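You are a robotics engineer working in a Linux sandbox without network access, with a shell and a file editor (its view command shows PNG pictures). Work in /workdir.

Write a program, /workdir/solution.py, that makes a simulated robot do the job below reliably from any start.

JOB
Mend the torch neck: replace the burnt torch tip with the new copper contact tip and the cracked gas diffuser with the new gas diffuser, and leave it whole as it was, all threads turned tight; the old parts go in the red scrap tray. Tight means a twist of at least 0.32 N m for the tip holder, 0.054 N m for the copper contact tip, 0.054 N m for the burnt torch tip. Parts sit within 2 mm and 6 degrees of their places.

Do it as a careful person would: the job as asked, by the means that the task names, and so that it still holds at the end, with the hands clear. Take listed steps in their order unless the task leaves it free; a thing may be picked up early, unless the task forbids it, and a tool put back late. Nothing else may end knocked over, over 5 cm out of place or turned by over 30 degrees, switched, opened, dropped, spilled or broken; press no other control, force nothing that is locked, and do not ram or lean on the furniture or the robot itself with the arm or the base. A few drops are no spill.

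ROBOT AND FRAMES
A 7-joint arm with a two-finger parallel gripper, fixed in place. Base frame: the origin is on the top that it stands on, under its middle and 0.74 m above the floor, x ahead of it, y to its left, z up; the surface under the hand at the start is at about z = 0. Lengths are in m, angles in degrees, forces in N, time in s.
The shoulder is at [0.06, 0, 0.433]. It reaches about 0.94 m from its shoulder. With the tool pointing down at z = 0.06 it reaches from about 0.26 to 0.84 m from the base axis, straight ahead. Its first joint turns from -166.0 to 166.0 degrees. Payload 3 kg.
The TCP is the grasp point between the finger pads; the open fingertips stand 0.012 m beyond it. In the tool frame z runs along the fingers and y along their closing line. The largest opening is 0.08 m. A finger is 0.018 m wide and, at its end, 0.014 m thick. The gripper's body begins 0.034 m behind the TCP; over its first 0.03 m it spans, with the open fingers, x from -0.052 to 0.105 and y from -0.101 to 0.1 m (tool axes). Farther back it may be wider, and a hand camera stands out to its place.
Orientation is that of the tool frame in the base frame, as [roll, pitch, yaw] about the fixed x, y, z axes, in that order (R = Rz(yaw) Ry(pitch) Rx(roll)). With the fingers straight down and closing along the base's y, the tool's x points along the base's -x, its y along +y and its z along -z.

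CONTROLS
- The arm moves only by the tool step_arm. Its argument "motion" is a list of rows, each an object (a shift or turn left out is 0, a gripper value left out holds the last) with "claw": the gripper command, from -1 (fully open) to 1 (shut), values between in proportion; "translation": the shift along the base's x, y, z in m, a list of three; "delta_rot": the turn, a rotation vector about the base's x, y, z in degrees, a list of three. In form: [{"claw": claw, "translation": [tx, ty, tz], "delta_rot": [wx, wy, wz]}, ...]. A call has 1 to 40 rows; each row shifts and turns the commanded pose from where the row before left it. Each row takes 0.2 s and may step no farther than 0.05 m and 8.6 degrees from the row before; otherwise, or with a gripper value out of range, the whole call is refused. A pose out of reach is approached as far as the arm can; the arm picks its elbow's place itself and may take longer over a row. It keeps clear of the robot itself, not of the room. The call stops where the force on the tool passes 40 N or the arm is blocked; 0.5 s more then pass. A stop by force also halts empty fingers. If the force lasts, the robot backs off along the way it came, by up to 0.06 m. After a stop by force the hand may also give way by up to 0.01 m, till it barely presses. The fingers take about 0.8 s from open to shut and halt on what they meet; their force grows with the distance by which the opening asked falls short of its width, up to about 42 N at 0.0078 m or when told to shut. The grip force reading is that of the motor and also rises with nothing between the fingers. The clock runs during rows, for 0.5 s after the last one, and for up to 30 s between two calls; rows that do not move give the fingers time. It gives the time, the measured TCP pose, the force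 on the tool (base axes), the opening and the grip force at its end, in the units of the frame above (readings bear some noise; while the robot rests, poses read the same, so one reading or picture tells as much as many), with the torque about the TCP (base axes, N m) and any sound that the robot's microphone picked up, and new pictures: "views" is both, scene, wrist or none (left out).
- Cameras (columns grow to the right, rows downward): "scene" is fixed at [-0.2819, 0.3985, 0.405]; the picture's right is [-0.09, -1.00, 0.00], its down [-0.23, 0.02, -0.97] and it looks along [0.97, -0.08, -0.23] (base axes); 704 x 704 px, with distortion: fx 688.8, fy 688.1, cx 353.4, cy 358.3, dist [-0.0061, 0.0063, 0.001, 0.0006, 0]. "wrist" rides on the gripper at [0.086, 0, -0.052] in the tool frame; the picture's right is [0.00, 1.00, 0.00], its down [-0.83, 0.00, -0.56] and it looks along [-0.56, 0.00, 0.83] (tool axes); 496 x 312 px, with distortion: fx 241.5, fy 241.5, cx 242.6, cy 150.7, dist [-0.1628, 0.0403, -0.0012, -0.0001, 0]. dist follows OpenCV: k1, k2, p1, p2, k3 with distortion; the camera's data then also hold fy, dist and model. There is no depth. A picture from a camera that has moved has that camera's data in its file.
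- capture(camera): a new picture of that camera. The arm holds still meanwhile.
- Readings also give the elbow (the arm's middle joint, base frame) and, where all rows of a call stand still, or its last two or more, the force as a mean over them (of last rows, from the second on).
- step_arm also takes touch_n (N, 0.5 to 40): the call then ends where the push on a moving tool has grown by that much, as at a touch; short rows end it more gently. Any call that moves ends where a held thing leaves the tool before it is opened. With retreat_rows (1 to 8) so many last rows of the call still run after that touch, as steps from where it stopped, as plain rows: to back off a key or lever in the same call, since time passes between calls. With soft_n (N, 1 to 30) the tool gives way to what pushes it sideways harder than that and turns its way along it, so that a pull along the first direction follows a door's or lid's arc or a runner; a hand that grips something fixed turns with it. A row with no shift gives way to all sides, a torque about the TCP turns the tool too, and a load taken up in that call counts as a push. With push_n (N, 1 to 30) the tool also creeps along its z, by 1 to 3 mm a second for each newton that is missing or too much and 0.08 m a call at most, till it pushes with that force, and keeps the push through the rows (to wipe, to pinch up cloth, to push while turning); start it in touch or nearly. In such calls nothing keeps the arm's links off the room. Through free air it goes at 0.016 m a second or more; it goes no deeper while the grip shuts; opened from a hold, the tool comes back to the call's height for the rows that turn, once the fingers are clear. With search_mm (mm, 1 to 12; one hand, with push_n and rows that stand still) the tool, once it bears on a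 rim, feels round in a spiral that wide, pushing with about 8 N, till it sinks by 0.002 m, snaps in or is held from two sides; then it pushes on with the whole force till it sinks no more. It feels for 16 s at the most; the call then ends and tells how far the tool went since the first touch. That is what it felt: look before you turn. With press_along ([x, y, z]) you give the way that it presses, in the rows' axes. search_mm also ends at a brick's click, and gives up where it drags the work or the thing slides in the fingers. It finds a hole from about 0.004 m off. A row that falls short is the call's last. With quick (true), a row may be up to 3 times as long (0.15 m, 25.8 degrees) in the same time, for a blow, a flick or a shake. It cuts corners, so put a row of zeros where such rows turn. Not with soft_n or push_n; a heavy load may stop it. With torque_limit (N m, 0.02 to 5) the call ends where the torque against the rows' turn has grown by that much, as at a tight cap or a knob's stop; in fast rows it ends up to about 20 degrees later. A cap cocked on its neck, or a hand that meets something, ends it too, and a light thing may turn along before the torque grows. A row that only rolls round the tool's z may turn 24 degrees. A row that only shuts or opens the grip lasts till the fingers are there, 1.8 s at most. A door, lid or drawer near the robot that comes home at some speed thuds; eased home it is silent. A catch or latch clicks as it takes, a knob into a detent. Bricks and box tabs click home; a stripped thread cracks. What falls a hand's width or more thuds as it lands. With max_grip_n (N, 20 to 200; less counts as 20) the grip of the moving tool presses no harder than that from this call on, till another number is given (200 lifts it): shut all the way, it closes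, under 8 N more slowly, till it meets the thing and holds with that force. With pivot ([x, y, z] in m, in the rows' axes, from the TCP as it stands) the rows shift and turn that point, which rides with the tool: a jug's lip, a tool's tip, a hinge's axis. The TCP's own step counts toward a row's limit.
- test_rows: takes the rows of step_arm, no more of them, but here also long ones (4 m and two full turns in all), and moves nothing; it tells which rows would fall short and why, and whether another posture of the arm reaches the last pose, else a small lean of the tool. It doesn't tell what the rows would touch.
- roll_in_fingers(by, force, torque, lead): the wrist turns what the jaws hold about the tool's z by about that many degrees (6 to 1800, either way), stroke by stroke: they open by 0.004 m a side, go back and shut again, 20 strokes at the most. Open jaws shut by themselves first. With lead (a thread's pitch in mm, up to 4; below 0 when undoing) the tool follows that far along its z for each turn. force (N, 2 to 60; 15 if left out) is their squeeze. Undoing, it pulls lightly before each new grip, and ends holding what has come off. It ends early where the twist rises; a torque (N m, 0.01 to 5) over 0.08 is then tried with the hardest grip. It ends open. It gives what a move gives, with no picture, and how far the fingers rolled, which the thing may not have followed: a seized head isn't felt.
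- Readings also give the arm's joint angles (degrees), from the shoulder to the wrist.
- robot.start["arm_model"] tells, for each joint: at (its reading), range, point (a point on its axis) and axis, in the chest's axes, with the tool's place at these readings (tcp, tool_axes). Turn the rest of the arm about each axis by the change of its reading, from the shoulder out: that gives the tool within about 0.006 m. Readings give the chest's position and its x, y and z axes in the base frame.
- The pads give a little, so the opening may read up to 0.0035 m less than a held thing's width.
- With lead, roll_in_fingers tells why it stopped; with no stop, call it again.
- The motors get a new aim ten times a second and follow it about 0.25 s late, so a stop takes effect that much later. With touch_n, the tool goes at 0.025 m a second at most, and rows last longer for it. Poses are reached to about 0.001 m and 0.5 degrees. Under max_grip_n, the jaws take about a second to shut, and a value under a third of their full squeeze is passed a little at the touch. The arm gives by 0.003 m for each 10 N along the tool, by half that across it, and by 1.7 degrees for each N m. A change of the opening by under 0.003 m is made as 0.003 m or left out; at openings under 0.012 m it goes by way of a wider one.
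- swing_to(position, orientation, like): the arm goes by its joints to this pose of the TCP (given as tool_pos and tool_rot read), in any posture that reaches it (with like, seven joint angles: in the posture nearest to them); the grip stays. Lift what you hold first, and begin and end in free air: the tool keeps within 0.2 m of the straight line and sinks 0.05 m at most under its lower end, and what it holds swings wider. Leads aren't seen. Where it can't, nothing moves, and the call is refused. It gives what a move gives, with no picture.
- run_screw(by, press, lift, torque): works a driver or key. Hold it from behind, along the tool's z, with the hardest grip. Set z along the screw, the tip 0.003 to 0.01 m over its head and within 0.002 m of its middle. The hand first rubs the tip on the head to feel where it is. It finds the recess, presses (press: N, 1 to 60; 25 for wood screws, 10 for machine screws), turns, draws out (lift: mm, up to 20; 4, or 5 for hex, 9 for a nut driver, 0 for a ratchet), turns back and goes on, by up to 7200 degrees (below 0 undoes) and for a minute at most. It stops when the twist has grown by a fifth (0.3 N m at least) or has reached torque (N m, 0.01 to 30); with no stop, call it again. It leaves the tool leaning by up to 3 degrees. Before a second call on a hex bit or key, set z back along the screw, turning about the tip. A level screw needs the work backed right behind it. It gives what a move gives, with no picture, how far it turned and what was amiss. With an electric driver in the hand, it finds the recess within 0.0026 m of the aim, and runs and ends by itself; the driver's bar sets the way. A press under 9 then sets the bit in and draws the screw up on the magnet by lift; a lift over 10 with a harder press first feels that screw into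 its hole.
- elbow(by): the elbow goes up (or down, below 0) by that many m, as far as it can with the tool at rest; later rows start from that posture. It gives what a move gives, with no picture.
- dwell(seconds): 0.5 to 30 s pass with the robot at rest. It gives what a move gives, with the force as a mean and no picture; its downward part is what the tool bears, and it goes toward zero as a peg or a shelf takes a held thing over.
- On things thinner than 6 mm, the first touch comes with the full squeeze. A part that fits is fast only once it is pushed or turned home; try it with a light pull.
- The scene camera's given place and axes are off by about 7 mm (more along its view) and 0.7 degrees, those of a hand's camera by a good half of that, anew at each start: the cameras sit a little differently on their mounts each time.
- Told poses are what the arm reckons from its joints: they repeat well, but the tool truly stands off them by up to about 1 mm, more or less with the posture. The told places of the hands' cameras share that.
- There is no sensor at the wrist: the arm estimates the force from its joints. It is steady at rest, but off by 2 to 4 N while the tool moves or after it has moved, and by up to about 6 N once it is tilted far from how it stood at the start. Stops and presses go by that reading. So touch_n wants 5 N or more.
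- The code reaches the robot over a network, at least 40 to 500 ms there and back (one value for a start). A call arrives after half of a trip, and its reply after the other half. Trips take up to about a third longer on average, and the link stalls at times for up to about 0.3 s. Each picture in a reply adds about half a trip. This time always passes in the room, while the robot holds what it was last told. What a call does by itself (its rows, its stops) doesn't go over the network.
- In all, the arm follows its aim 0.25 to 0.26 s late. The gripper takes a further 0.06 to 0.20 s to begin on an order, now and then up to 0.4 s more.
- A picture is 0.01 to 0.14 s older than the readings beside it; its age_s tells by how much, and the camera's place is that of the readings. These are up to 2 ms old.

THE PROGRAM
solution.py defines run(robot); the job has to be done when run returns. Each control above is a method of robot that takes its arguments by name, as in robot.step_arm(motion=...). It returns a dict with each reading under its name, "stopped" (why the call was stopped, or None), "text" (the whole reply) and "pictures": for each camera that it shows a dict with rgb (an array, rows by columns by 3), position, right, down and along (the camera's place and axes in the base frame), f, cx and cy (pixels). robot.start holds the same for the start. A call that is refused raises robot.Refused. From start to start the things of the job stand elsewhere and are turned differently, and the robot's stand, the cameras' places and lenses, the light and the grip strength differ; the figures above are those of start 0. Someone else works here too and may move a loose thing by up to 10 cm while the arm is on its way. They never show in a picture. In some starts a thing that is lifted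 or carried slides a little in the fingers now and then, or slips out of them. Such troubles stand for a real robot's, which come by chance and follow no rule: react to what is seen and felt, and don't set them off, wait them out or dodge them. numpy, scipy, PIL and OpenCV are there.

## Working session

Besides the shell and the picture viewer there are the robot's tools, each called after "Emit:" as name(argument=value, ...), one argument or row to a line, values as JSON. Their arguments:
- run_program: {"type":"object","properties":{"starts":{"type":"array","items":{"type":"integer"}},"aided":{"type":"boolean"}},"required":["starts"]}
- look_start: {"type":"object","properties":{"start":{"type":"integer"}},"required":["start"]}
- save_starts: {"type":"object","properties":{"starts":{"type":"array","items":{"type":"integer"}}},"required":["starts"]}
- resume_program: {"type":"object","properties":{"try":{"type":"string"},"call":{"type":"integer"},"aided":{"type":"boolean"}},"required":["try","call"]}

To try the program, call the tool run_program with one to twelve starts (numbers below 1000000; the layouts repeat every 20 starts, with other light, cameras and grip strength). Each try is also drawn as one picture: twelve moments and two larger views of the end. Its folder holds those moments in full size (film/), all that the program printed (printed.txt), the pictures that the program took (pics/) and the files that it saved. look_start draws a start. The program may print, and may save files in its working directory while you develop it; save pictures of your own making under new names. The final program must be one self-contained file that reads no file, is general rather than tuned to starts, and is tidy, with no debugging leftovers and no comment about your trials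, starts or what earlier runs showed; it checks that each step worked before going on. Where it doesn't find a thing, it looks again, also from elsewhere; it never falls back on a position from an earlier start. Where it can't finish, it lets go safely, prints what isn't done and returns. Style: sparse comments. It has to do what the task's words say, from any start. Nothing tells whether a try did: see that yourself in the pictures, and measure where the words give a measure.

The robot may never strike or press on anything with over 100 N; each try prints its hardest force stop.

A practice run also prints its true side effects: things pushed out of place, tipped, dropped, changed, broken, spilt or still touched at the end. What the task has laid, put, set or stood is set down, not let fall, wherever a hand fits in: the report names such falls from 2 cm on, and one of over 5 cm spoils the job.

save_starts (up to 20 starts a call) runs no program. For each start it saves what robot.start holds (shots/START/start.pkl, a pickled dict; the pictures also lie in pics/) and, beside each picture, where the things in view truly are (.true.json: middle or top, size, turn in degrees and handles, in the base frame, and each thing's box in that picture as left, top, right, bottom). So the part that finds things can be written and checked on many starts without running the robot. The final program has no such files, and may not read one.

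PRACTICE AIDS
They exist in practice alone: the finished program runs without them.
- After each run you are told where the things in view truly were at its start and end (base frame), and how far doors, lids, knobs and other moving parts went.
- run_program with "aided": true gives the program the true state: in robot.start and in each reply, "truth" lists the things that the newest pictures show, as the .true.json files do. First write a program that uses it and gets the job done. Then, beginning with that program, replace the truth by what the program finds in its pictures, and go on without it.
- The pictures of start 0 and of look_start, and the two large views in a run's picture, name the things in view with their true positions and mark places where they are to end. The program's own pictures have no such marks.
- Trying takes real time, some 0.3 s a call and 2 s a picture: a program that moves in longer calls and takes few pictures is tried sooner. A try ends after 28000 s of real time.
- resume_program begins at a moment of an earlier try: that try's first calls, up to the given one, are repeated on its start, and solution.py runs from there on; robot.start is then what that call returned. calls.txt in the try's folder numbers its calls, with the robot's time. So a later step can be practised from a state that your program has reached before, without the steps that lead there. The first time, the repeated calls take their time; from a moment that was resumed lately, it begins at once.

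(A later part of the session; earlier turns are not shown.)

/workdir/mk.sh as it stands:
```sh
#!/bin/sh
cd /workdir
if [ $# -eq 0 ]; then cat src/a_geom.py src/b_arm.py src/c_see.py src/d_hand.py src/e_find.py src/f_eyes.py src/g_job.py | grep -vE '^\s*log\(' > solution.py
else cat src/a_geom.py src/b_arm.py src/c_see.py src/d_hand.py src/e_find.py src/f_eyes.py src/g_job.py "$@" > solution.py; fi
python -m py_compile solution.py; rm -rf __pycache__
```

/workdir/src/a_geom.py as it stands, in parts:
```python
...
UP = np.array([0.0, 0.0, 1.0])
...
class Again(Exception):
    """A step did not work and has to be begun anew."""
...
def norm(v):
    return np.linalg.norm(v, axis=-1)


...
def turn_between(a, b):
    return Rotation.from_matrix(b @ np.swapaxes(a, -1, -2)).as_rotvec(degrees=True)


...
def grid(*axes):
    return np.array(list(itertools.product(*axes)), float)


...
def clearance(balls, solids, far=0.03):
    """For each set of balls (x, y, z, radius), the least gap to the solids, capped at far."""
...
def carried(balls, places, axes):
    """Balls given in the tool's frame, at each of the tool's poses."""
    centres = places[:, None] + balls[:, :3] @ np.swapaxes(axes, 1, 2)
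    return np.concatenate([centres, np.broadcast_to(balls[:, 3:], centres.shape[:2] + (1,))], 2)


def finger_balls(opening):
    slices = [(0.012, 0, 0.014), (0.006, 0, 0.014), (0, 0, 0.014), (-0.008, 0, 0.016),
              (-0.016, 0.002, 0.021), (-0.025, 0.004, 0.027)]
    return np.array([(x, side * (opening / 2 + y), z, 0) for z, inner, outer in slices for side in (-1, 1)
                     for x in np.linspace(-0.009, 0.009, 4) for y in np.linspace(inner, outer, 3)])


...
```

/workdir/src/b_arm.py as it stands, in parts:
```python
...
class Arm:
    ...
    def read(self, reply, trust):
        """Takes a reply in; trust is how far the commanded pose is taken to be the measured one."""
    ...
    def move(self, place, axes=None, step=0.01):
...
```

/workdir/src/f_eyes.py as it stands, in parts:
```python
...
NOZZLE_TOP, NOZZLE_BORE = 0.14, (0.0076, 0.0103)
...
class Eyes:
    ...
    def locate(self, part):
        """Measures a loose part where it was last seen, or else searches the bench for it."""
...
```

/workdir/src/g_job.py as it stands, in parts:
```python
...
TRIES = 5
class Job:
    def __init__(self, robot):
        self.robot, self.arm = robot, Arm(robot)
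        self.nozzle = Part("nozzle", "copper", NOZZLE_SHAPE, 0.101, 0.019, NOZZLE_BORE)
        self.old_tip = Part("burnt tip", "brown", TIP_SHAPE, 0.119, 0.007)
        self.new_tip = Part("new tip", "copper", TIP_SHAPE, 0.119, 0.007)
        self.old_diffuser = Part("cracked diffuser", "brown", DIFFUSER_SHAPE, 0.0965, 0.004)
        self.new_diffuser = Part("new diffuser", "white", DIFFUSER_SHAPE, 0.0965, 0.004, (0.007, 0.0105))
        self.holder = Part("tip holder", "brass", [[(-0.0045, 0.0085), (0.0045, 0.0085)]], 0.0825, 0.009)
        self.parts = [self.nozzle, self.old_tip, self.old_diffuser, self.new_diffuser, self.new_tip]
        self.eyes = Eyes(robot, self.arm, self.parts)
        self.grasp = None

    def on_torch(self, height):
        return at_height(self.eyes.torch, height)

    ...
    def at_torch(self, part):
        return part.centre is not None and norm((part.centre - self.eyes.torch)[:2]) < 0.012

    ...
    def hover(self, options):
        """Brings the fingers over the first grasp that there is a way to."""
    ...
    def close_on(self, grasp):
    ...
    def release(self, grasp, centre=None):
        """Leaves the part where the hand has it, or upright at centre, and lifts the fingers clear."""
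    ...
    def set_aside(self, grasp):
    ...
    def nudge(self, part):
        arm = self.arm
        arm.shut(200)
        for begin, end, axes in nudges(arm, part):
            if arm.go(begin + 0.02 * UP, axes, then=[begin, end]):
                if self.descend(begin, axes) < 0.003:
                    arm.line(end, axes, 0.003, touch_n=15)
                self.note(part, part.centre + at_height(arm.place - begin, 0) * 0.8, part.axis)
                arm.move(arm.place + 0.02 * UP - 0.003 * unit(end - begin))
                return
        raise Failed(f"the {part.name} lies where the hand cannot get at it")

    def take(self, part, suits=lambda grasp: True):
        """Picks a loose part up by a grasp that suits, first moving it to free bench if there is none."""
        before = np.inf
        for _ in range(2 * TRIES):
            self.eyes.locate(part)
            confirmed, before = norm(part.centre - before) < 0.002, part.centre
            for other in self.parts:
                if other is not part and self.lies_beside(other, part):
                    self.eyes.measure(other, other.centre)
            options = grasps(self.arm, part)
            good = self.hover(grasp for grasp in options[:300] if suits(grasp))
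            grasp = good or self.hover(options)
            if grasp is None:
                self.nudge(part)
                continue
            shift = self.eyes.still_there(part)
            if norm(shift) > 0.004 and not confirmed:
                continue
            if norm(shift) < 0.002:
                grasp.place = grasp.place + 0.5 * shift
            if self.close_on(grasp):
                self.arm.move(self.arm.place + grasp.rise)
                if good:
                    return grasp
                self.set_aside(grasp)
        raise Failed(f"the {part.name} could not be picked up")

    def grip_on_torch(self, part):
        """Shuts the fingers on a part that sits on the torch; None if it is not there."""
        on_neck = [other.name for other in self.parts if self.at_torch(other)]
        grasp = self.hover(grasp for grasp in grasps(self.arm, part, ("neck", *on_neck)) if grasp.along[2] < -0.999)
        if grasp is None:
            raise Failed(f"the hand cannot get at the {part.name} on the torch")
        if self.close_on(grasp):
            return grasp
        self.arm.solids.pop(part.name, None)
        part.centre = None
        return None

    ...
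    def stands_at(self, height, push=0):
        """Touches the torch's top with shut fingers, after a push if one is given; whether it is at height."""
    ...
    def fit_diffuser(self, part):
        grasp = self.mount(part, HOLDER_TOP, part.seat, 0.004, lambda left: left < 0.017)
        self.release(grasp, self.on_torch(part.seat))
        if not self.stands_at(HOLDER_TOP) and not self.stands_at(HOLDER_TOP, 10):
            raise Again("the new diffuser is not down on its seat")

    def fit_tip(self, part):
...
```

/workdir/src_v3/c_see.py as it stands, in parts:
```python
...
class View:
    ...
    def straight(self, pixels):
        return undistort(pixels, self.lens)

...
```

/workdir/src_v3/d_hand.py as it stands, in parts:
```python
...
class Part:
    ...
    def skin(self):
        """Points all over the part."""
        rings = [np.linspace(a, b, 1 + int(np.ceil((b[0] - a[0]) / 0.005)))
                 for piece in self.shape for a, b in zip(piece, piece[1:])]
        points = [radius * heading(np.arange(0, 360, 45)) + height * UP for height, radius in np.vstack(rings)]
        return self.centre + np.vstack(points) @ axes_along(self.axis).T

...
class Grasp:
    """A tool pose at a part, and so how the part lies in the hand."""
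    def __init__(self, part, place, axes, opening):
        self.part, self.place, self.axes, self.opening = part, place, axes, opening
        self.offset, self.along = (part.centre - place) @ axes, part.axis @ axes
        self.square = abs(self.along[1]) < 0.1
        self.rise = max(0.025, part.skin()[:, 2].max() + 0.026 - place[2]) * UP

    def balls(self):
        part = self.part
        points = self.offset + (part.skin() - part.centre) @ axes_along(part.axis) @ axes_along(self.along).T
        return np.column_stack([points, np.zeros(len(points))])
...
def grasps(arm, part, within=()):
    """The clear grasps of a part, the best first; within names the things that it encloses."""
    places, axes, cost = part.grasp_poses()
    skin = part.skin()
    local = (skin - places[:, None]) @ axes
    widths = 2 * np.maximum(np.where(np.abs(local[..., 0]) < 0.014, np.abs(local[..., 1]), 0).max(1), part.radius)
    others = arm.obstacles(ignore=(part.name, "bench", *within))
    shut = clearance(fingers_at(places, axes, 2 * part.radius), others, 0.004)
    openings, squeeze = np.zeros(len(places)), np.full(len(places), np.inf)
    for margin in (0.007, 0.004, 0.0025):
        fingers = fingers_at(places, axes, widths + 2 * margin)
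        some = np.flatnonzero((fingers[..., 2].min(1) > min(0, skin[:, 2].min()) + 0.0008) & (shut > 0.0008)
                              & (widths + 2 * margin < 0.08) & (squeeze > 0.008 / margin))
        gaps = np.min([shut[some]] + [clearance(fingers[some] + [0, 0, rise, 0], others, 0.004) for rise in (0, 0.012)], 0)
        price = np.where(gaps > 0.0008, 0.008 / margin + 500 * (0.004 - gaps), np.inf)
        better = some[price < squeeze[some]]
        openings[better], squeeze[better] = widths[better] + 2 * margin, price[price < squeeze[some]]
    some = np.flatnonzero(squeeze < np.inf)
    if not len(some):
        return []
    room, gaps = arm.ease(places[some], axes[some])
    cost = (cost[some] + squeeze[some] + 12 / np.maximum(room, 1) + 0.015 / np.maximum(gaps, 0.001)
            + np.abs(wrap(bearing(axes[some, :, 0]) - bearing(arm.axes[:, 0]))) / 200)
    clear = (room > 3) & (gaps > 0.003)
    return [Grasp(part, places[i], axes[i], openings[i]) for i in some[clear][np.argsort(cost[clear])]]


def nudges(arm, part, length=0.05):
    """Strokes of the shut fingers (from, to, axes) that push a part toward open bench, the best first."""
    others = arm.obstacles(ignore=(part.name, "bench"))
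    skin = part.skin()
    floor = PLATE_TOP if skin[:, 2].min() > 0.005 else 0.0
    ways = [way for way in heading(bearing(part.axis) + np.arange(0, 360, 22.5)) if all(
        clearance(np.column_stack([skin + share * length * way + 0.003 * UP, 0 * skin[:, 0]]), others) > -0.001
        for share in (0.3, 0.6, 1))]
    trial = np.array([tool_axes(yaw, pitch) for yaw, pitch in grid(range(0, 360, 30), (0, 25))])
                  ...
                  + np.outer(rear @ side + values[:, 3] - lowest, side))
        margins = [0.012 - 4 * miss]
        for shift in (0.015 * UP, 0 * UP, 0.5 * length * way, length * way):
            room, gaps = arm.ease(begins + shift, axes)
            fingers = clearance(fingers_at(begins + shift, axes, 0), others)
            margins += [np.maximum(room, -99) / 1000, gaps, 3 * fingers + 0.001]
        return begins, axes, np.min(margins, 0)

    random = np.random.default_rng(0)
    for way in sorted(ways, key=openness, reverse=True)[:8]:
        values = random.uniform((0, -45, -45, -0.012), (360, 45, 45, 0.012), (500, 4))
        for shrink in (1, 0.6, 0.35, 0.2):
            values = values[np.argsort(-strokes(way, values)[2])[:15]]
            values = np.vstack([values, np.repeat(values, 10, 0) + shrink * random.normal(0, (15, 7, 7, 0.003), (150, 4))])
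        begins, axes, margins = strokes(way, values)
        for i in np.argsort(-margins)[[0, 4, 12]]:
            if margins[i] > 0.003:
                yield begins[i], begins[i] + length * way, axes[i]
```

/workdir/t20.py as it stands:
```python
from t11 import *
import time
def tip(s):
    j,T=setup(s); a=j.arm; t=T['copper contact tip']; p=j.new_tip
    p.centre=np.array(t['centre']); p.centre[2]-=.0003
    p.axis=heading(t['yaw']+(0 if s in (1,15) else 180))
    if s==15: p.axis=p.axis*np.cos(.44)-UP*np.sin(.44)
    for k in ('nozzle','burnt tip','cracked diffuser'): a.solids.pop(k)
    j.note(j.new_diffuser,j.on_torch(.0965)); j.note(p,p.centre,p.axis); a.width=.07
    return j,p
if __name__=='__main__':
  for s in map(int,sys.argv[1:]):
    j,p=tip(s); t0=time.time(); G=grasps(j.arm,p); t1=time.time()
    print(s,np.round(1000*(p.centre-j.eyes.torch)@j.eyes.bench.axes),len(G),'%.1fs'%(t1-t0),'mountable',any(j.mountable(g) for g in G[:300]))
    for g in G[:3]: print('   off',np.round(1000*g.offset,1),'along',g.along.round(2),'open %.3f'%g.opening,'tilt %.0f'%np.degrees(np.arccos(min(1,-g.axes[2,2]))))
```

```bash
cd /workdir && for d in runs/02[578]_start*; do grep -q mended $d/printed.txt || continue; echo "$(basename $d) $(grep 'TRUE NOZ' $d/log.txt | head -1 | cut -c15-36) $(grep 'TRUE NOZ' $d/log.txt | tail -1 | cut -c15-60) | $(grep '> survey' $d/log.txt | cut -c11-26) $(grep 'fit_nozzle>press' $d/log.txt | tail -2 | head -1 | grep -oE '\[[^]]*\]' | tr '\n' ' ')"; done; awk '/===== fit_nozzle/{p=1} p' runs/028_start88/log.txt | grep -vE 'look_at|^elbow' | cut -c1-170 | tail -32 | head -20
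```

```text
025_start56 [0.2, 0.6, 0.101] yaw  [0.201, 0.6, 0.101] yaw -57.0 tilt 0 inhand er | [0.1994 0.6008 0 [0.1982, 0.6005, 0.1019] [19, -90, 158] [-0.8, -10.6, 18.7] 
025_start60 [0.495, 0.283, 0.101]  [0.496, 0.283, 0.101] yaw -31.0 tilt 0 inhand  | [0.4958 0.2834 0 [0.4968, 0.2836, 0.1201] [180, 0, 165] [-1.4, -4.5, 19.5] 
025_start62 [0.354, 0.495, 0.101]  [0.354, 0.496, 0.101] yaw 101.0 tilt 1 | [0.3535 0.4944 0 [0.3544, 0.4957, 0.1199] [-180, 0, 30] [-2.5, -1.8, 17.2] 
025_start63 [0.55, 0.1, 0.101] yaw [0.551, 0.1, 0.101] yaw 61.0 tilt 1 inhand err | [0.55   0.0992 0 [0.5513, 0.0995, 0.1195] [-180, 0, -120] [-6.9, -2.2, 19.0] 
027_start38 [0.6, 0.1, 0.101] yaw  [0.601, 0.1, 0.101] yaw -81.0 tilt 1 | [0.6002 0.0987 0 [0.6015, 0.099, 0.1204] [180, 0, 135] [-0.9, -3.1, 19.4] 
027_start58 [0.6, 0.1, 0.101] yaw  [0.6, 0.1, 0.101] yaw -16.0 tilt 0 inhand err  | [0.5995 0.0999 0 [0.6001, 0.1016, 0.1015] [-23, -90, 120] [-4.5, -0.5, 18.4] 
027_start64 [0.55, 0.15, 0.101] ya [0.55, 0.151, 0.101] yaw -36.0 tilt 0 inhand e | [0.5505 0.1498 0 [0.5505, 0.1477, 0.1021] [-11, -90, -70] [-4.8, -1.8, 17.5] 
027_start78 [0.6, 0.1, 0.101] yaw  [0.601, 0.1, 0.101] yaw -88.0 tilt 1 inhand er | [0.6005 0.1    0 [0.6013, 0.1, 0.1204] [-180, 0, -75] [-4.5, -1.4, 19.5] 
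028_start80 [0.495, 0.283, 0.101]  [0.495, 0.283, 0.101] yaw -45.0 tilt 0 | [0.4945 0.2828 0 [0.4952, 0.2835, 0.1196] [-180, 0, -135] [-3.3, -3.0, 19.5] 
028_start82 [0.353, 0.495, 0.101]  [0.354, 0.495, 0.101] yaw 99.0 tilt 1 inhand e | [0.3532 0.4942 0 [0.3541, 0.4952, 0.1198] [180, 0, 30] [-1.3, -1.5, 17.9] 
028_start83 [0.55, 0.1, 0.101] yaw [0.551, 0.1, 0.101] yaw 60.0 tilt 0 inhand err | [0.5498 0.1005 0 [0.5515, 0.1002, 0.1193] [-180, 0, -105] [-2.9, -4.4, 18.5] 
028_start85 [0.5, 0.2, 0.101] yaw  [0.5, 0.2, 0.101] yaw 60.0 tilt 0 inhand err [ | [0.4997 0.2005 0 [0.5, 0.1999, 0.1201] [-180, 0, -165] [-2.5, -6.8, 19.9] 
028_start86 [0.566, 0.283, 0.101]  [0.567, 0.284, 0.101] yaw -45.0 tilt 0 inhand  | [0.5654 0.2826 0 [0.5666, 0.2833, 0.1198] [180, 0, -60] [-6.9, -1.3, 19.9] 
028_start87 [0.6, 0.15, 0.101] yaw [0.601, 0.15, 0.101] yaw 51.0 tilt 0 inhand er | [0.6009 0.1493 0 [0.6021, 0.1495, 0.1206] [180, 0, -15] [-2.8, -1.0, 18.6] 
028_start88 [0.424, 0.353, 0.101]  [0.425, 0.354, 0.102] yaw -91.0 tilt 3 | [0.4242 0.353  0 [0.4256, 0.354, 0.1192] [-180, 0, -15] [-3.8, -4.1, 19.7] 
028_start89 [0.353, 0.495, 0.101]  [0.354, 0.495, 0.101] yaw 132.0 tilt 0 | [0.3528 0.4946 0 [0.3535, 0.4957, 0.1194] [180, 0, 175] [-4.5, -6.6, 19.6] 
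028_start90 [0.6, 0.05, 0.101] yaw [0.601, 0.05, 0.101] yaw 100.0 tilt 0 inhand e | [0.6001 0.0492 0 [0.6017, 0.0489, 0.1202] [180, 0, 115] [-0.1, -5.0, 18.0] 
     TRUE NOZ [0.425, 0.353, 0.194] yaw -94.0 tilt 1 inhand err [ 0.6  0.  -1.2]
  .200 fit_nozzle>mount>descend t 603.4 [0.4242, 0.3536, 0.1719] [180, 0, -15] F [-0.4, -0.8, -1.2] w 0.0262
     TRUE NOZ [0.425, 0.354, 0.154] yaw -94.0 tilt 1 inhand err [ 0.6 -0.6 -1.1]
  .201 fit_nozzle>mount>descend t 612.0 [0.4237, 0.3533, 0.1335] [180, 0, -15] F [-0.9, -1.5, 2.8] w 0.0262
     TRUE DIF [0.425, 0.354, 0.097] yaw 30.0 tilt 0
     TRUE NOZ [0.425, 0.353, 0.116] yaw -94.0 tilt 1 inhand err [ 1.3 -0.  -1.5]
  .202 fit_nozzle>mount>descend t 614.7 [0.425, 0.3531, 0.1258] [-180, 0, -15] F [-0.7, 0.1, -1.3] w 0.0262 stopped in row 11: TOUCH
     TRUE NOZ [0.425, 0.353, 0.108] yaw -92.0 tilt 2 inhand err [-0.   0.1 -1.2]
mount left 0.0058
after search 0.0058
  .203 fit_nozzle>press t 616.9 [0.4261, 0.3533, 0.1248] [-180, 0, -15] F [-0.3, -1.5, 9.9] w 0.0262
     TRUE DIF [0.425, 0.354, 0.097] yaw 29.0 tilt 0
     TRUE NOZ [0.426, 0.353, 0.107] yaw -92.0 tilt 4 inhand err [-0.1  0.4 -1.2]
  .204 fit_nozzle>press t 619.1 [0.4256, 0.354, 0.1192] [-180, 0, -15] F [-4.0, -4.1, 19.6] w 0.0262 heard: snap
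     TRUE DIF [0.425, 0.353, 0.097] yaw 29.0 tilt 0
     TRUE NOZ [0.426, 0.354, 0.102] yaw -91.0 tilt 3 inhand err [ 0.3 -0.1 -1.8]
  .205 fit_nozzle>press t 620.3 [0.4256, 0.354, 0.1192] [-180, 0, -15] F [-3.8, -4.1, 19.7] w 0.0262
  .206 fit_nozzle>press t 621.7 [0.4252, 0.3537, 0.1193] [-180, 0, -15] F [2.5, 2.0, -0.1] w 0.0262
     TRUE NOZ [0.425, 0.354, 0.102] yaw -91.0 tilt 3 inhand err [-0.4 -0.1 -1.7]
  .207 zle>release>let_go>open_to t 622.9 [0.4248, 0.353, 0.1184] [180, 0, -15] F [0.7, 0.0, 0.2] w 0.0413
```

```bash
cd /workdir && python - <<'E'
def sub(f,a,b):
    s=open('src/'+f).read(); assert s.count(a)==1,(f,a,s.count(a)); open('src/'+f,'w').write(s.replace(a,b))
sub('a_geom.py','''def finger_balls(opening):
    slices = [(0.012, 0, 0.014), (0.006, 0, 0.014), (0, 0, 0.014), (-0.008, 0, 0.016),
              (-0.016, 0.002, 0.021), (-0.025, 0.004, 0.027)]
    return np.array([(x, side * (opening / 2 + y), z, 0) for z, inner, outer in slices for side in (-1, 1)
                     for x in np.linspace(-0.009, 0.009, 4) for y in np.linspace(inner, outer, 3)])
''','''def finger_balls(opening, fine=1):
    """Points of the fingers in the tool's frame; fine divides the steps between them."""
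    x, out, level, side = grid(np.linspace(-0.009, 0.009, 3 * fine + 1), np.linspace(0, 1, 2 * fine + 1),
                               np.linspace(0, 5, 5 * fine + 1), (-1, 1)).T
    z, inner, outer = [np.interp(level, range(6), values) for values in (
        (0.012, 0.006, 0, -0.008, -0.016, -0.025), (0, 0, 0, 0, 0.002, 0.004),
        (0.014, 0.014, 0.014, 0.016, 0.021, 0.027))]
    return np.column_stack([x, side * (opening / 2 + inner + out * (outer - inner)), z, 0 * z])


def fingers_pass(begin, end, axes, opening, solids):
    """Whether the fingers get from begin to end without meeting the solids, not even with a corner."""
    places = np.linspace(begin, end, 2 + int(norm(end - begin) / 0.003))
    return any(clearance(carried(finger_balls(opening, fine), places, axes[None]), solids, 0.007).min() > least
               for fine, least in ((1, 0.006), (3, 0.0007)))
''')
sub('d_hand.py','''        self.rise = max(0.025, part.skin()[:, 2].max() + 0.026 - place[2]) * UP
''','''        self.rise = max(0.025, part.skin()[:, 2].max() + 0.026 - place[2]) * UP

    def like(self, other):
        return norm(self.place - other.place) < 0.012 and norm(turn_between(self.axes, other.axes)) < 25
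''')
sub('d_hand.py','''    return [Grasp(part, places[i], axes[i], openings[i]) for i in some[clear][np.argsort(cost[clear])]]
''','''    found = [Grasp(part, places[i], axes[i], openings[i]) for i in some[clear][np.argsort(cost[clear])]]
    return [one for one in found if fingers_pass(one.place + one.rise, one.place, one.axes, one.opening, others)]
''')
sub('d_hand.py','''    random = np.random.default_rng(0)
''','')
sub('d_hand.py','''def nudges(arm, part, length=0.05):''','''def nudges(arm, part, random, length=0.05):''')
sub('d_hand.py','''        for i in np.argsort(-margins)[[0, 4, 12]]:
            if margins[i] > 0.003:
                yield begins[i], begins[i] + length * way, axes[i]
''','''        clear = (i for i in np.argsort(-margins)[:60:3] if margins[i] > 0.003 and all(
            fingers_pass(begins[i], begins[i] + move, axes[i], 0, others) for move in (0.02 * UP, length * way)))
        for i in itertools.islice(clear, 3):
            yield begins[i], begins[i] + length * way, axes[i]
''')
sub('g_job.py','''in nudges(arm, part):''','''in nudges(arm, part, self.random):''')
sub('g_job.py','''        self.grasp = None

''','''        self.grasp = None
        self.random = np.random.default_rng(0)

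''')
sub('g_job.py','''NOZZLE_SHAPE, 0.101, 0.019, NOZZLE_BORE''','''NOZZLE_SHAPE, 0.101, 0.013, NOZZLE_BORE''')
sub('g_job.py','''        before = np.inf
        for _ in range(2 * TRIES):
            self.eyes.locate(part)
            confirmed, before = norm(part.centre - before) < 0.002, part.centre
''','''        before, missed = np.inf, []
        for _ in range(3 * TRIES):
            self.eyes.locate(part)
            confirmed, before = norm(part.centre - before) < 0.002, part.centre
            missed = missed if confirmed else []
''')
sub('g_job.py','''            options = grasps(self.arm, part)
            good =''','''            options = [grasp for grasp in grasps(self.arm, part) if len(missed) < 3 and not any(map(grasp.like, missed))]
            good =''')
sub('g_job.py','''            if self.close_on(grasp):
                self.arm.move(self.arm.place + grasp.rise)
                if good:
                    return grasp
                self.set_aside(grasp)
''','''            if not self.close_on(grasp):
                missed.append(grasp)
                continue
            self.arm.move(self.arm.place + grasp.rise)
            if good:
                return grasp
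            self.set_aside(grasp)
''')
sub('g_job.py','''    def grip_on_torch(self, part):
        """Shuts the fingers on a part that sits on the torch; None if it is not there."""
        on_neck = [other.name for other in self.parts if self.at_torch(other)]
        grasp = self.hover(grasp for grasp in grasps(self.arm, part, ("neck", *on_neck)) if grasp.along[2] < -0.999)
''','''    def grip_on_torch(self, part, across=UP):
        """Shuts the fingers on a part on the torch, square to across where they can; None if it is not there."""
        on_neck = [other.name for other in self.parts if self.at_torch(other)]
        options = [grasp for grasp in grasps(self.arm, part, ("neck", *on_neck)) if grasp.along[2] < -0.999]
        grasp = self.hover(sorted(options, key=lambda grasp: abs(grasp.axes[:, 1] @ across) > 0.3))
''')
sub('g_job.py','''        self.release(grasp, self.on_torch(part.seat))
        if not self.stands_at(NOZZLE_TOP) and not self.stands_at(NOZZLE_TOP, 30):
            raise Again("the nozzle is not home")
''','''        closing = self.arm.axes[:, 1]
        self.release(grasp, self.on_torch(part.seat))
        if not self.stands_at(NOZZLE_TOP) and not self.stands_at(NOZZLE_TOP, 30):
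            raise Again("the nozzle is not home")

        # It can swing between the pads as it goes home; a grip across the first one stands it straight.
        grasp = self.grip_on_torch(part, closing)
        if grasp:
            self.release(grasp, self.on_torch(part.seat))
''')
E
python t20.py 1 4 6 13 15 18 2>&1 | cut -c1-100
```

```text
1 [ 48. -15.  14.] 91 6.1s mountable True
   off [ 7.  -1.2  8. ] along [-0.98  0.17  0.  ] open 0.029 tilt 0
   off [ 1.4 -0.  11.1] along [ 0.87  0.   -0.5 ] open 0.025 tilt 30
   off [ 7.  -1.2  9.5] along [-0.98  0.17  0.  ] open 0.029 tilt 0
4 [238. 140.   6.] 9 3.5s mountable False
   off [-4.3 -0.   9.5] along [-0.85  0.17 -0.49] open 0.029 tilt 30
   off [-5.7  0.   9.5] along [-0.75  0.17 -0.63] open 0.029 tilt 40
   off [ 1.8 -1.2 13. ] along [-0.85  0.17 -0.49] open 0.031 tilt 30
6 [-20. 101.   6.] 400 5.8s mountable False
   off [ 0. -0.  8.] along [-0. -1. -0.] open 0.052 tilt 0
   off [ 0. -0.  8.] along [-0.87 -0.5  -0.  ] open 0.038 tilt 0
   off [ 0. -0.  8.] along [ 0.17 -0.98 -0.  ] open 0.052 tilt 0
13 [-83.  11.   6.] 72 4.7s mountable False
   off [ 0. -0.  8.] along [0. 1. 0.] open 0.052 tilt 0
   off [ 0. -0.  8.] along [-0.17  0.98  0.  ] open 0.052 tilt 0
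   off [ 0.  -7.2  8. ] along [0. 1. 0.] open 0.066 tilt 0
15 [ 68. -31.  11.] 260 19.1s mountable True
   off [-3.   0.   3.6] along [ 0.9  -0.    0.43] open 0.025 tilt 0
   off [-6.5  0.   5. ] along [ 0.9  -0.    0.43] open 0.025 tilt 0
   off [-3.   0.   6.6] along [ 0.9  -0.    0.43] open 0.025 tilt 0
18 [ -6. -27.  14.] 0 1.8s mountable False
```

```bash
cd /workdir && ./mk.sh src/dbg.py
```

```text
(no output)
```

Emit:
run_program(
  starts=[81,88,91,92,93,94,95,96,97,98,99],
  aided=true,
)

```text
start 81: the program ran to its end; ended at 922 s after 278 calls; force stops 0; side effects: none; picture: runs/029_start81/film.png
truly, at the start (base frame, m): new gas diffuser middle [0.751, -0.052, 0.01], turned -90.0 degrees; copper contact tip middle [0.647, 0.083, 0.014], turned -47.0 degrees; copper torch nozzle middle [0.6, 0.1, 0.101], turned 0.0 degrees; scrap top [0.39, 0.09, 0.004], turned 0.0 degrees; red scrap tray middle [0.39, 0.09, 0.015], turned 0.0 degrees; torch leaflet middle [0.56, 0.388, 0.133], turned 0.0 degrees
truly, at the end (base frame, m): copper contact tip middle [0.6, 0.1, 0.119], turned -74.0 degrees; copper torch nozzle middle [0.601, 0.1, 0.101], turned 51.0 degrees; burnt torch tip middle [0.365, 0.072, 0.023], turned 110.0 degrees; cracked gas diffuser middle [0.414, 0.111, 0.014], turned -20.0 degrees; scrap top [0.39, 0.09, 0.004], turned 0.0 degrees; red scrap tray middle [0.39, 0.09, 0.015], turned 0.0 degrees; torch leaflet middle [0.56, 0.388, 0.133], turned 0.0 degrees
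The new diffuser slipped from the fingers.
The torch neck is mended.

start 88: the program ran to its end; ended at 662 s after 212 calls; force stops 0; side effects: none; picture: runs/029_start88/film.png
truly, at the start (base frame, m): new gas diffuser middle [0.366, 0.268, 0.01], turned 31.0 degrees; copper contact tip middle [0.418, 0.557, 0.006], turned -20.0 degrees; copper torch nozzle middle [0.424, 0.353, 0.101], turned -135.0 degrees; burnt torch tip middle [0.424, 0.353, 0.119], turned -135.0 degrees; scrap top [0.566, 0.509, 0.004], turned -135.0 degrees; torch leaflet middle [0.528, 0.167, 0.133], turned -146.0 degrees
truly, at the end (base frame, m): copper contact tip middle [0.424, 0.353, 0.119], turned 129.0 degrees; copper torch nozzle middle [0.425, 0.354, 0.101], turned -45.0 degrees; burnt torch tip middle [0.564, 0.478, 0.023], turned -54.0 degrees; cracked gas diffuser middle [0.57, 0.542, 0.014], turned -145.0 degrees; scrap top [0.566, 0.509, 0.004], turned -135.0 degrees; torch leaflet middle [0.528, 0.167, 0.133], turned -146.0 degrees; red scrap tray middle [0.566, 0.509, 0.015], turned -135.0 degrees
The torch neck is mended.

start 91: the program ran to its end; ended at 702 s after 241 calls; force stops 0; side effects: none; picture: runs/029_start91/film.png
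truly, at the start (base frame, m): new gas diffuser middle [0.755, 0.092, 0.01], turned -40.0 degrees; copper contact tip middle [0.487, -0.133, 0.006], turned 117.0 degrees; copper torch nozzle middle [0.55, 0.05, 0.101], turned 0.0 degrees; scrap top [0.34, 0.04, 0.004], turned 0.0 degrees; red scrap tray middle [0.34, 0.04, 0.015], turned 0.0 degrees; torch leaflet middle [0.577, 0.339, 0.133], turned 1.0 degrees
truly, at the end (base frame, m): copper contact tip middle [0.55, 0.05, 0.119], turned -81.0 degrees; copper torch nozzle middle [0.551, 0.049, 0.101], turned -50.0 degrees; burnt torch tip middle [0.317, 0.02, 0.023], turned 88.0 degrees; cracked gas diffuser middle [0.366, 0.06, 0.014], turned -10.0 degrees; scrap top [0.34, 0.04, 0.004], turned 0.0 degrees; red scrap tray middle [0.34, 0.04, 0.015], turned 0.0 degrees; torch leaflet middle [0.577, 0.339, 0.133], turned 1.0 degrees
The torch neck is mended.

start 92: the program ran to its end; ended at 735 s after 254 calls; force stops 0; side effects: none; picture: runs/029_start92/film.png
truly, at the start (base frame, m): new gas diffuser middle [0.656, 0.109, 0.01], turned -65.0 degrees; copper contact tip middle [0.622, 0.217, 0.006], turned 43.0 degrees; copper torch nozzle middle [0.55, 0.1, 0.101], turned 0.0 degrees; burnt torch tip middle [0.55, 0.1, 0.119], turned 0.0 degrees; red scrap tray middle [0.34, 0.09, 0.015], turned 0.0 degrees
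truly, at the end (base frame, m): copper contact tip middle [0.55, 0.1, 0.119], turned -54.0 degrees; copper torch nozzle middle [0.551, 0.1, 0.101], turned 70.0 degrees; burnt torch tip middle [0.365, 0.111, 0.023], turned 111.0 degrees; cracked gas diffuser middle [0.315, 0.072, 0.014], turned -30.0 degrees; torch leaflet middle [0.531, 0.358, 0.133], turned 2.0 degrees; red scrap tray middle [0.34, 0.09, 0.015], turned 0.0 degrees
The torch neck is mended.

start 93: the program ran to its end; ended at 682 s after 223 calls; force stops 0; side effects: none; picture: runs/029_start93/film.png
truly, at the start (base frame, m): new gas diffuser middle [0.419, 0.299, 0.01], turned 44.0 degrees; copper contact tip middle [0.694, 0.163, 0.006], turned -143.0 degrees; copper torch nozzle middle [0.6, 0.1, 0.101], turned -180.0 degrees; burnt torch tip middle [0.6, 0.1, 0.119], turned 180.0 degrees; scrap top [0.81, 0.11, 0.004], turned -180.0 degrees; torch leaflet middle [0.514, -0.134, 0.133], turned 170.0 degrees
truly, at the end (base frame, m): copper contact tip middle [0.6, 0.1, 0.119], turned 100.0 degrees; copper torch nozzle middle [0.601, 0.1, 0.101], turned -99.0 degrees; burnt torch tip middle [0.785, 0.088, 0.023], turned -100.0 degrees; cracked gas diffuser middle [0.785, 0.14, 0.014], turned 146.0 degrees; scrap top [0.811, 0.11, 0.004], turned -180.0 degrees; torch leaflet middle [0.514, -0.134, 0.133], turned 170.0 degrees; red scrap tray middle [0.811, 0.11, 0.015], turned -180.0 degrees
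The torch neck is mended.

start 94: the program ran to its end; ended at 734 s after 241 calls; force stops 0; side effects: none; picture: runs/029_start94/film.png
truly, at the start (base frame, m): new gas diffuser middle [0.832, 0.058, 0.01], turned -178.0 degrees; copper contact tip middle [0.624, 0.127, 0.006], turned -74.0 degrees; copper torch nozzle middle [0.55, 0.05, 0.101], turned 0.0 degrees; scrap top [0.34, 0.04, 0.004], turned 0.0 degrees; torch leaflet middle [0.64, 0.324, 0.133], turned 9.0 degrees
truly, at the end (base frame, m): copper contact tip middle [0.55, 0.05, 0.119], turned 150.0 degrees; copper torch nozzle middle [0.55, 0.05, 0.101], turned 48.0 degrees; burnt torch tip middle [0.314, 0.022, 0.023], turned -48.0 degrees; cracked gas diffuser middle [0.365, 0.061, 0.014], turned 10.0 degrees; scrap top [0.34, 0.04, 0.004], turned 0.0 degrees; red scrap tray middle [0.34, 0.04, 0.015], turned 0.0 degrees; torch leaflet middle [0.64, 0.324, 0.133], turned 9.0 degrees
The new tip slipped from the fingers.
The torch neck is mended.

start 95: the program ran to its end; ended at 873 s after 279 calls; force stops 0; side effects: none; picture: runs/029_start95/film.png
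truly, at the start (base frame, m): new gas diffuser middle [0.682, 0.202, 0.01], turned -35.0 degrees; copper contact tip middle [0.496, 0.186, 0.011], turned -139.0 degrees; copper torch nozzle middle [0.566, 0.212, 0.101], turned -135.0 degrees; scrap top [0.707, 0.368, 0.004], turned -135.0 degrees
truly, at the end (base frame, m): copper contact tip middle [0.566, 0.212, 0.119], turned 109.0 degrees; copper torch nozzle middle [0.566, 0.212, 0.101], turned -49.0 degrees; burnt torch tip middle [0.706, 0.338, 0.023], turned -34.0 degrees; cracked gas diffuser middle [0.713, 0.401, 0.014], turned -135.0 degrees; scrap top [0.708, 0.368, 0.004], turned -135.0 degrees; torch leaflet middle [0.798, 0.064, 0.133], turned -143.0 degrees; red scrap tray middle [0.708, 0.368, 0.015], turned -135.0 degrees
The nozzle slipped from the fingers.
The nozzle slipped from the fingers.
The torch neck is mended.

start 96: the program ran to its end; ended at 722 s after 249 calls; force stops 0; side effects: none; picture: runs/029_start96/film.png
truly, at the start (base frame, m): new gas diffuser middle [0.319, 0.344, 0.01], turned -94.0 degrees; copper contact tip middle [0.249, 0.278, 0.006], turned -1.0 degrees; copper torch nozzle middle [0.2, 0.6, 0.101], turned -90.0 degrees; burnt torch tip middle [0.2, 0.6, 0.119], turned -90.0 degrees; scrap top [0.19, 0.81, 0.004], turned -90.0 degrees; torch leaflet middle [0.376, 0.705, 0.133], turned -95.0 degrees
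truly, at the end (base frame, m): copper contact tip middle [0.2, 0.6, 0.119], turned -108.0 degrees; copper torch nozzle middle [0.2, 0.6, 0.101], turned 0.0 degrees; burnt torch tip middle [0.176, 0.753, 0.01], turned 146.0 degrees; cracked gas diffuser middle [0.161, 0.783, 0.014], turned -101.0 degrees; scrap top [0.19, 0.803, 0.004], turned -90.0 degrees; torch leaflet middle [0.376, 0.705, 0.133], turned -95.0 degrees; red scrap tray middle [0.19, 0.803, 0.015], turned -90.0 degrees
Trying again: there was no clear way for the hand.
The torch neck is mended.

start 97: the program ran to its end; ended at 654 s after 218 calls; force stops 0; side effects: none; picture: runs/029_start97/film.png
truly, at the start (base frame, m): new gas diffuser middle [0.448, 0.029, 0.01], turned -25.0 degrees; copper contact tip middle [0.704, 0.214, 0.006], turned -131.0 degrees; copper torch nozzle middle [0.6, 0.2, 0.101], turned 0.0 degrees; scrap top [0.39, 0.19, 0.004], turned 0.0 degrees
truly, at the end (base frame, m): copper contact tip middle [0.6, 0.2, 0.119], turned -69.0 degrees; copper torch nozzle middle [0.6, 0.2, 0.101], turned 40.0 degrees; burnt torch tip middle [0.365, 0.169, 0.023], turned -91.0 degrees; cracked gas diffuser middle [0.415, 0.209, 0.014], turned 10.0 degrees; scrap top [0.39, 0.19, 0.004], turned 0.0 degrees; torch leaflet middle [0.649, 0.46, 0.133], turned 19.0 degrees; red scrap tray middle [0.39, 0.19, 0.015], turned 0.0 degrees
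The torch neck is mended.

start 98: the program ran to its end; ended at 779 s after 246 calls; force stops 0; side effects: none; picture: runs/029_start98/film.png
truly, at the start (base frame, m): new gas diffuser middle [0.512, 0.219, 0.01], turned -11.0 degrees; copper contact tip middle [0.606, 0.127, 0.014], turned 171.0 degrees; copper torch nozzle middle [0.6, 0.1, 0.101], turned 180.0 degrees; scrap top [0.81, 0.11, 0.004], turned 180.0 degrees
truly, at the end (base frame, m): copper contact tip middle [0.6, 0.1, 0.119], turned -38.0 degrees; copper torch nozzle middle [0.6, 0.1, 0.101], turned -80.0 degrees; burnt torch tip middle [0.786, 0.087, 0.023], turned -130.0 degrees; cracked gas diffuser middle [0.787, 0.138, 0.014], turned 150.0 degrees; scrap top [0.811, 0.11, 0.004], turned -180.0 degrees; torch leaflet middle [0.619, -0.171, 0.133], turned -176.0 degrees; red scrap tray middle [0.811, 0.11, 0.015], turned -180.0 degrees
The torch neck is mended.

start 99: the program ran to its end; ended at 708 s after 228 calls; force stops 0; side effects: none; picture: runs/029_start99/film.png
truly, at the start (base frame, m): new gas diffuser middle [0.65, 0.195, 0.01], turned -126.0 degrees; copper contact tip middle [0.599, 0.12, 0.006], turned -46.0 degrees; copper torch nozzle middle [0.5, 0.05, 0.101], turned 0.0 degrees; scrap top [0.29, 0.04, 0.004], turned 0.0 degrees; torch leaflet middle [0.518, 0.352, 0.133], turned -6.0 degrees
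truly, at the end (base frame, m): copper contact tip middle [0.5, 0.05, 0.119], turned -66.0 degrees; copper torch nozzle middle [0.501, 0.05, 0.101], turned 59.0 degrees; burnt torch tip middle [0.314, 0.061, 0.023], turned 120.0 degrees; cracked gas diffuser middle [0.335, 0.041, 0.014], turned 51.0 degrees; scrap top [0.29, 0.04, 0.004], turned 0.0 degrees; red scrap tray middle [0.29, 0.04, 0.015], turned 0.0 degrees; torch leaflet middle [0.518, 0.352, 0.133], turned -6.0 degrees
The torch neck is mended.
```

```bash
cd /workdir; cp -r src src_v4; ./sm.sh runs/029_start*; for d in runs/029_start*; do echo "$(basename $d) $(grep 'TRUE NOZ' $d/log.txt | head -1 | cut -c15-36) $(grep 'TRUE NOZ' $d/log.txt | tail -1 | cut -c15-54)"; done; awk '/===== scrap/{p=1} p' runs/029_start96/log.txt | grep -vE '^elbow' | cut -c1-190 | sed -n '12,48p'
```

```text
029_start81 cal 10 0.28 #remove_n #scrap -900 -610 tray 0.87 #scrap tray 1.03 #tighten_ 240 22T 
 fit_diff meas/3 st 0.7 !thud.123 SLIDE DIF [90.4, -26.7, 124.0] **DROPPED new diffuser meas/4 st 0.6 m 21.3 a 1.1 f 0.2 #fit_tip meas?/3 st 3.3 meas/3 st 0.5 m 0.1 a 0.1 900 868T 2T f 0.2 #fit_nozz meas/3 st 0.6 m 12.0 a 12.0 f 0.2
029_start88 cal 10 0.25 #remove_n #scrap -900 -580 tray 0.82 #scrap tray 1.02 #tighten_ 12T 
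 fit_diff meas/3 st 0.7 m 0.4 a 0.4 f 0.9 #fit_tip meas/3 st 0.4 m 0.7 a 0.7 900 545T 28T f 1.0 #fit_nozz meas/3 st 0.7 m 15.4 a 15.4 f 0.8
029_start91 cal 10 0.26 meas/4 #remove_n #scrap -900 -600 tray 0.73 #scrap tray 1.00 #tighten_ 12T 
 fit_diff meas/3 st 0.7 m 10.6 a 0.4 f 0.5 #fit_tip meas/3 st 0.5 m 1.4 a 1.4 900 529T 50T f 0.7 #fit_nozz meas/3 st 0.3 m 7.5 a 7.5 f 0.7
029_start92 cal 10 0.21 #remove_n #scrap -900 -620 tray 0.88 #scrap tray 1.02 #tighten_ 31T 
 fit_diff meas/3 st 0.8 m 19.2 a -0.7 f 0.4 #fit_tip meas/3 st 0.1 meas/3 st 0.6 m 0.1 a 0.1 900 577T 2T f 0.4 #fit_nozz meas/3 st 0.0 m 7.1 a 7.1 f 0.3
029_start93 cal 10 0.24 #remove_n #scrap -900 -580 tray 0.83 #scrap tray 1.08 #tighten_ 31T 
 fit_diff meas/3 st 0.7 m 0.4 a 0.4 f 0.9 #fit_tip meas/3 st 0.5 m -0.1 a -0.2 900 521T 2T f 1.1 #fit_nozz meas/3 st 0.4 m 7.4 a 7.4 f 1.2
029_start94 cal 10 0.27 #remove_n #scrap -900 -630 tray 0.83 #scrap tray 1.01 #tighten_ 42T 
 fit_diff meas/3 st 1.1 m 21.0 a 1.0 f 0.4 #fit_tip meas/3 st 0.3 SLIDE TIP [78.5, -25.3, 91.5] **DROPPED new tip meas/4 st 1.2 m 1.7 a 1.7 900 492T 57T f 0.7 #fit_nozz meas/4 st 0.1 m 14.6 a 14.6 f 0.8
029_start95 !swing.9 cal 10 0.37 #remove_n #scrap -900 -580 tray 0.90 #scrap tray 1.04 #tighten_ 1T 
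 fit_diff meas/3 st 1.4 m 20.3 a -0.2 f -0.2 #fit_tip meas?/3 st 1.1 meas/3 st 0.4 m -1.2 a -1.2 900 540T 2T f -0.3 #fit_nozz meas/3 st 0.7 SLIDE NOZ [18.7, 64.3, 119.2] **DROPPED nozzle meas/4 st 0.8 !thud.224 SLIDE NOZ [-106.3, -57.0, 147.1] **DROPPED nozzle meas/4 st 0.2 m 14.0 a 14.0 f -0.5
029_start96 cal 10 0.27 #remove_n #scrap -900 -570 tray 0.99 #scrap tray 1.06 #tighten_ 12T 
 fit_diff meas/3 st 0.6 m 0.7 a 0.7 f 0.9 #fit_tip meas/3 st 0.1 **AGAIN there was no clear way for the hand meas/3 st 0.6 m -0.5 a -0.5 900 543T 2T f 0.7 #fit_nozz meas/3 st 0.5 m 6.3 a 6.3 f 0.6
029_start97 cal 9 0.25 #remove_n #scrap -900 -610 tray 0.86 #scrap tray 1.01 #tighten_ 42T 
 fit_diff meas/3 st 0.6 m 20.0 a -0.1 f 0.4 #fit_tip meas/3 st 0.0 m 1.6 a 1.6 900 540T 2T f 0.4 #fit_nozz meas/4 st 0.1 m 8.1 a 8.1 f 0.2
029_start98 !swing.10 cal 10 0.18 #remove_n #scrap -900 -550 tray 0.95 #scrap tray 1.06 #tighten_ 31T 
 fit_diff meas/3 st 0.8 m 0.1 a 0.1 f 0.3 #fit_tip meas?/3 !nudge>shut.135 meas?/3 !nudge>shut.152 meas/3 st 0.4 m 0.3 a 0.3 900 542T 20T f 0.4 #fit_nozz meas/3 st 0.5 m 14.1 a 14.1 f 0.2
029_start99 cal 10 0.23 #remove_n #scrap -900 -630 tray 0.84 #scrap tray 1.06 #tighten_ 89T 
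 fit_diff meas/3 st None meas/3 st 0.7 m 0.2 a 0.2 f 0.6 #fit_tip meas/3 st 0.1 m 1.4 a 1.4 900 526T 53T f 0.7 #fit_nozz meas/3 st 0.4 SLIDE NOZ [0.5, -0.5, 16.5] m 31.5 a 20.3 f 0.4
029_start81 [0.6, 0.1, 0.101] yaw  [0.601, 0.1, 0.101] yaw 51.0 tilt 0 inha
029_start88 [0.424, 0.353, 0.101]  [0.425, 0.354, 0.101] yaw -45.0 tilt 0
029_start91 [0.55, 0.05, 0.101] ya [0.551, 0.049, 0.101] yaw -50.0 tilt 1
029_start92 [0.55, 0.1, 0.101] yaw [0.551, 0.1, 0.101] yaw 70.0 tilt 0 inha
029_start93 [0.6, 0.1, 0.101] yaw  [0.601, 0.1, 0.101] yaw -99.0 tilt 1
029_start94 [0.55, 0.05, 0.101] ya [0.55, 0.05, 0.101] yaw 48.0 tilt 1
029_start95 [0.566, 0.212, 0.101]  [0.566, 0.212, 0.101] yaw -49.0 tilt 0
029_start96 [0.2, 0.6, 0.101] yaw  [0.2, 0.6, 0.101] yaw 0.0 tilt 1
029_start97 [0.6, 0.2, 0.101] yaw  [0.6, 0.2, 0.101] yaw 40.0 tilt 1
029_start98 [0.6, 0.1, 0.101] yaw  [0.6, 0.1, 0.101] yaw -80.0 tilt 1
029_start99 [0.5, 0.05, 0.101] yaw [0.501, 0.05, 0.101] yaw 59.0 tilt 1 inh
  .57 crap>take_off>unscrew>roll t 160.2 [0.2007, 0.6, 0.1298] [-180, 0, 91] F [0.0, -1.1, -1.5] w 0.0188 fingers rolled: -900.0 strokes: 6
     TRUE otip [0.2, 0.6, 0.122] yaw 89.0 tilt 0
  .58 crap>take_off>unscrew>shut t 161.8 [0.2007, 0.6, 0.1298] [-180, 0, 91] F [-0.1, -1.2, -1.4] w 0.0109
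  .59 crap>take_off>unscrew>roll t 206.0 [0.201, 0.5992, 0.1368] [180, 0, 120] F [-0.5, -0.2, -1.6] w 0.0109 fingers rolled: -570.0 strokes: 4 stopped: it has come off its thread and is stil
     TRUE otip [0.2, 0.6, 0.129] yaw -61.0 tilt 0
  .60 crap>take_off>unscrew>shut t 207.3 [0.201, 0.5992, 0.1367] [180, 0, 120] F [-0.5, -0.1, -1.6] w 0.0109
  .61 scrap>take_off>lift_off t 209.1 [0.2009, 0.5988, 0.1488] [180, 0, 120] F [-0.6, 1.3, -0.1] w 0.0109
     TRUE otip [0.2, 0.599, 0.141] yaw -61.0 tilt 0 inhand err [ 0.6 -0.7  0.8]
  .62 rap>take_off>lift_off>move t 209.9 [0.2007, 0.5988, 0.1549] [180, 0, 120] F [-0.5, 0.5, 0.2] w 0.0109
     TRUE otip [0.2, 0.599, 0.147] yaw -61.0 tilt 0 inhand err [ 0.5 -0.5  0.9]
  .63 y>carry>go_first>go>travel t 221.3 [0.189, 0.7656, 0.0757] [180, 1, -89] F [-1.4, -0.3, -0.1] w 0.0109
     TRUE otip [0.188, 0.765, 0.068] yaw 89.0 tilt 0 inhand err [0.6 1.  0.7]
     TRUE otip [0.188, 0.765, 0.067] yaw 89.0 tilt 0
  look 15 [72, 76, 16, 51, -19, 55, -4]
tray 22692 0.9088 0.0
  .65 g_to_tray>put_down>descend t 223.5 [0.1911, 0.7664, 0.0429] [180, 0, -90] F [-1.0, 0.6, -0.7] w 0.0109
     TRUE otip [0.191, 0.766, 0.035] yaw 89.0 tilt 0 inhand err [0.4 0.1 0.9]
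  .66 g_to_tray>put_down>descend t 226.6 [0.1905, 0.7663, 0.0311] [180, 0, -90] F [-0.9, 0.3, 0.1] w 0.0109 stopped in row 13: TOUCH
     TRUE otip [0.19, 0.766, 0.023] yaw 89.0 tilt 0 inhand err [0.3 0.5 1.1]
  .67 own>release>let_go>open_to t 227.8 [0.1904, 0.7663, 0.031] [180, 0, -90] F [-0.7, 0.2, -0.4] w 0.0258
  .68 t_down>release>let_go>move t 229.2 [0.1906, 0.7662, 0.0689] [180, 0, -90] F [-0.3, 0.5, 0.0] w 0.0258
  .69 look_at>go_first>go>travel t 233.8 [0.1566, 0.7987, 0.0963] [180, -30, 20] F [-0.2, 0.3, -1.0] w 0.0258
  look 16 [81, 75, 12, 52, -51, 51, -85]
tray 34106 0.931 0.0
in tray burnt tip [0.1881 0.7599 0.0097] 0.9919
===== scrap
  .71 torch>hover>spread>open_to t 237.6 [0.1566, 0.7986, 0.0962] [-180, -30, 20] F [0.0, 0.3, -1.1] w 0.035
  .72 p_on_torch>hover>go>travel t 240.4 [0.2007, 0.5996, 0.1321] [-180, 0, 15] F [-0.1, 0.7, -0.5] w 0.035
  .73 off>grip_on_torch>hover>go t 241.7 [0.2003, 0.5994, 0.1314] [-180, 0, 15] F [0.1, 0.5, -0.1] w 0.035 out of reach, approached as far as the arm can: row 1
 > hover cracked diffuser off [ 0.    -0.     0.004] along [ 0.  0. -1.] open 0.035 6.7s
  .74 _on_torch>close_on>descend t 243.3 [0.2002, 0.6, 0.1061] [-180, 0, 15] F [0.0, 0.2, -0.8] w 0.035
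  .75 ch>close_on>descend>settle t 244.0 [0.2003, 0.6, 0.1062] [180, 0, 15] F [-0.2, 0.0, -0.3] w 0.035
  .76 ch>close_on>descend>settle t 244.8 [0.1992, 0.5995, 0.1073] [180, 0, 15] F [-0.2, 0.1, -0.5] w 0.035
  .77 ch>close_on>descend>settle t 245.6 [0.2, 0.5999, 0.1059] [-180, 0, 15] F [0.0, 0.0, -0.5] w 0.035
  .78 ch>close_on>descend>settle t 246.4 [0.1997, 0.5997, 0.1066] [180, 0, 15] F [-0.3, 0.1, -0.3] w 0.035
  .79 _on_torch>close_on>descend t 248.4 [0.1996, 0.6001, 0.1005] [180, 0, 15] F [-1.1, 0.1, 0.7] w 0.035
  .80 rip_on_torch>close_on>shut t 249.9 [0.1996, 0.6, 0.1004] [180, 0, 15] F [-1.0, 0.0, 0.7] w 0.0196
```

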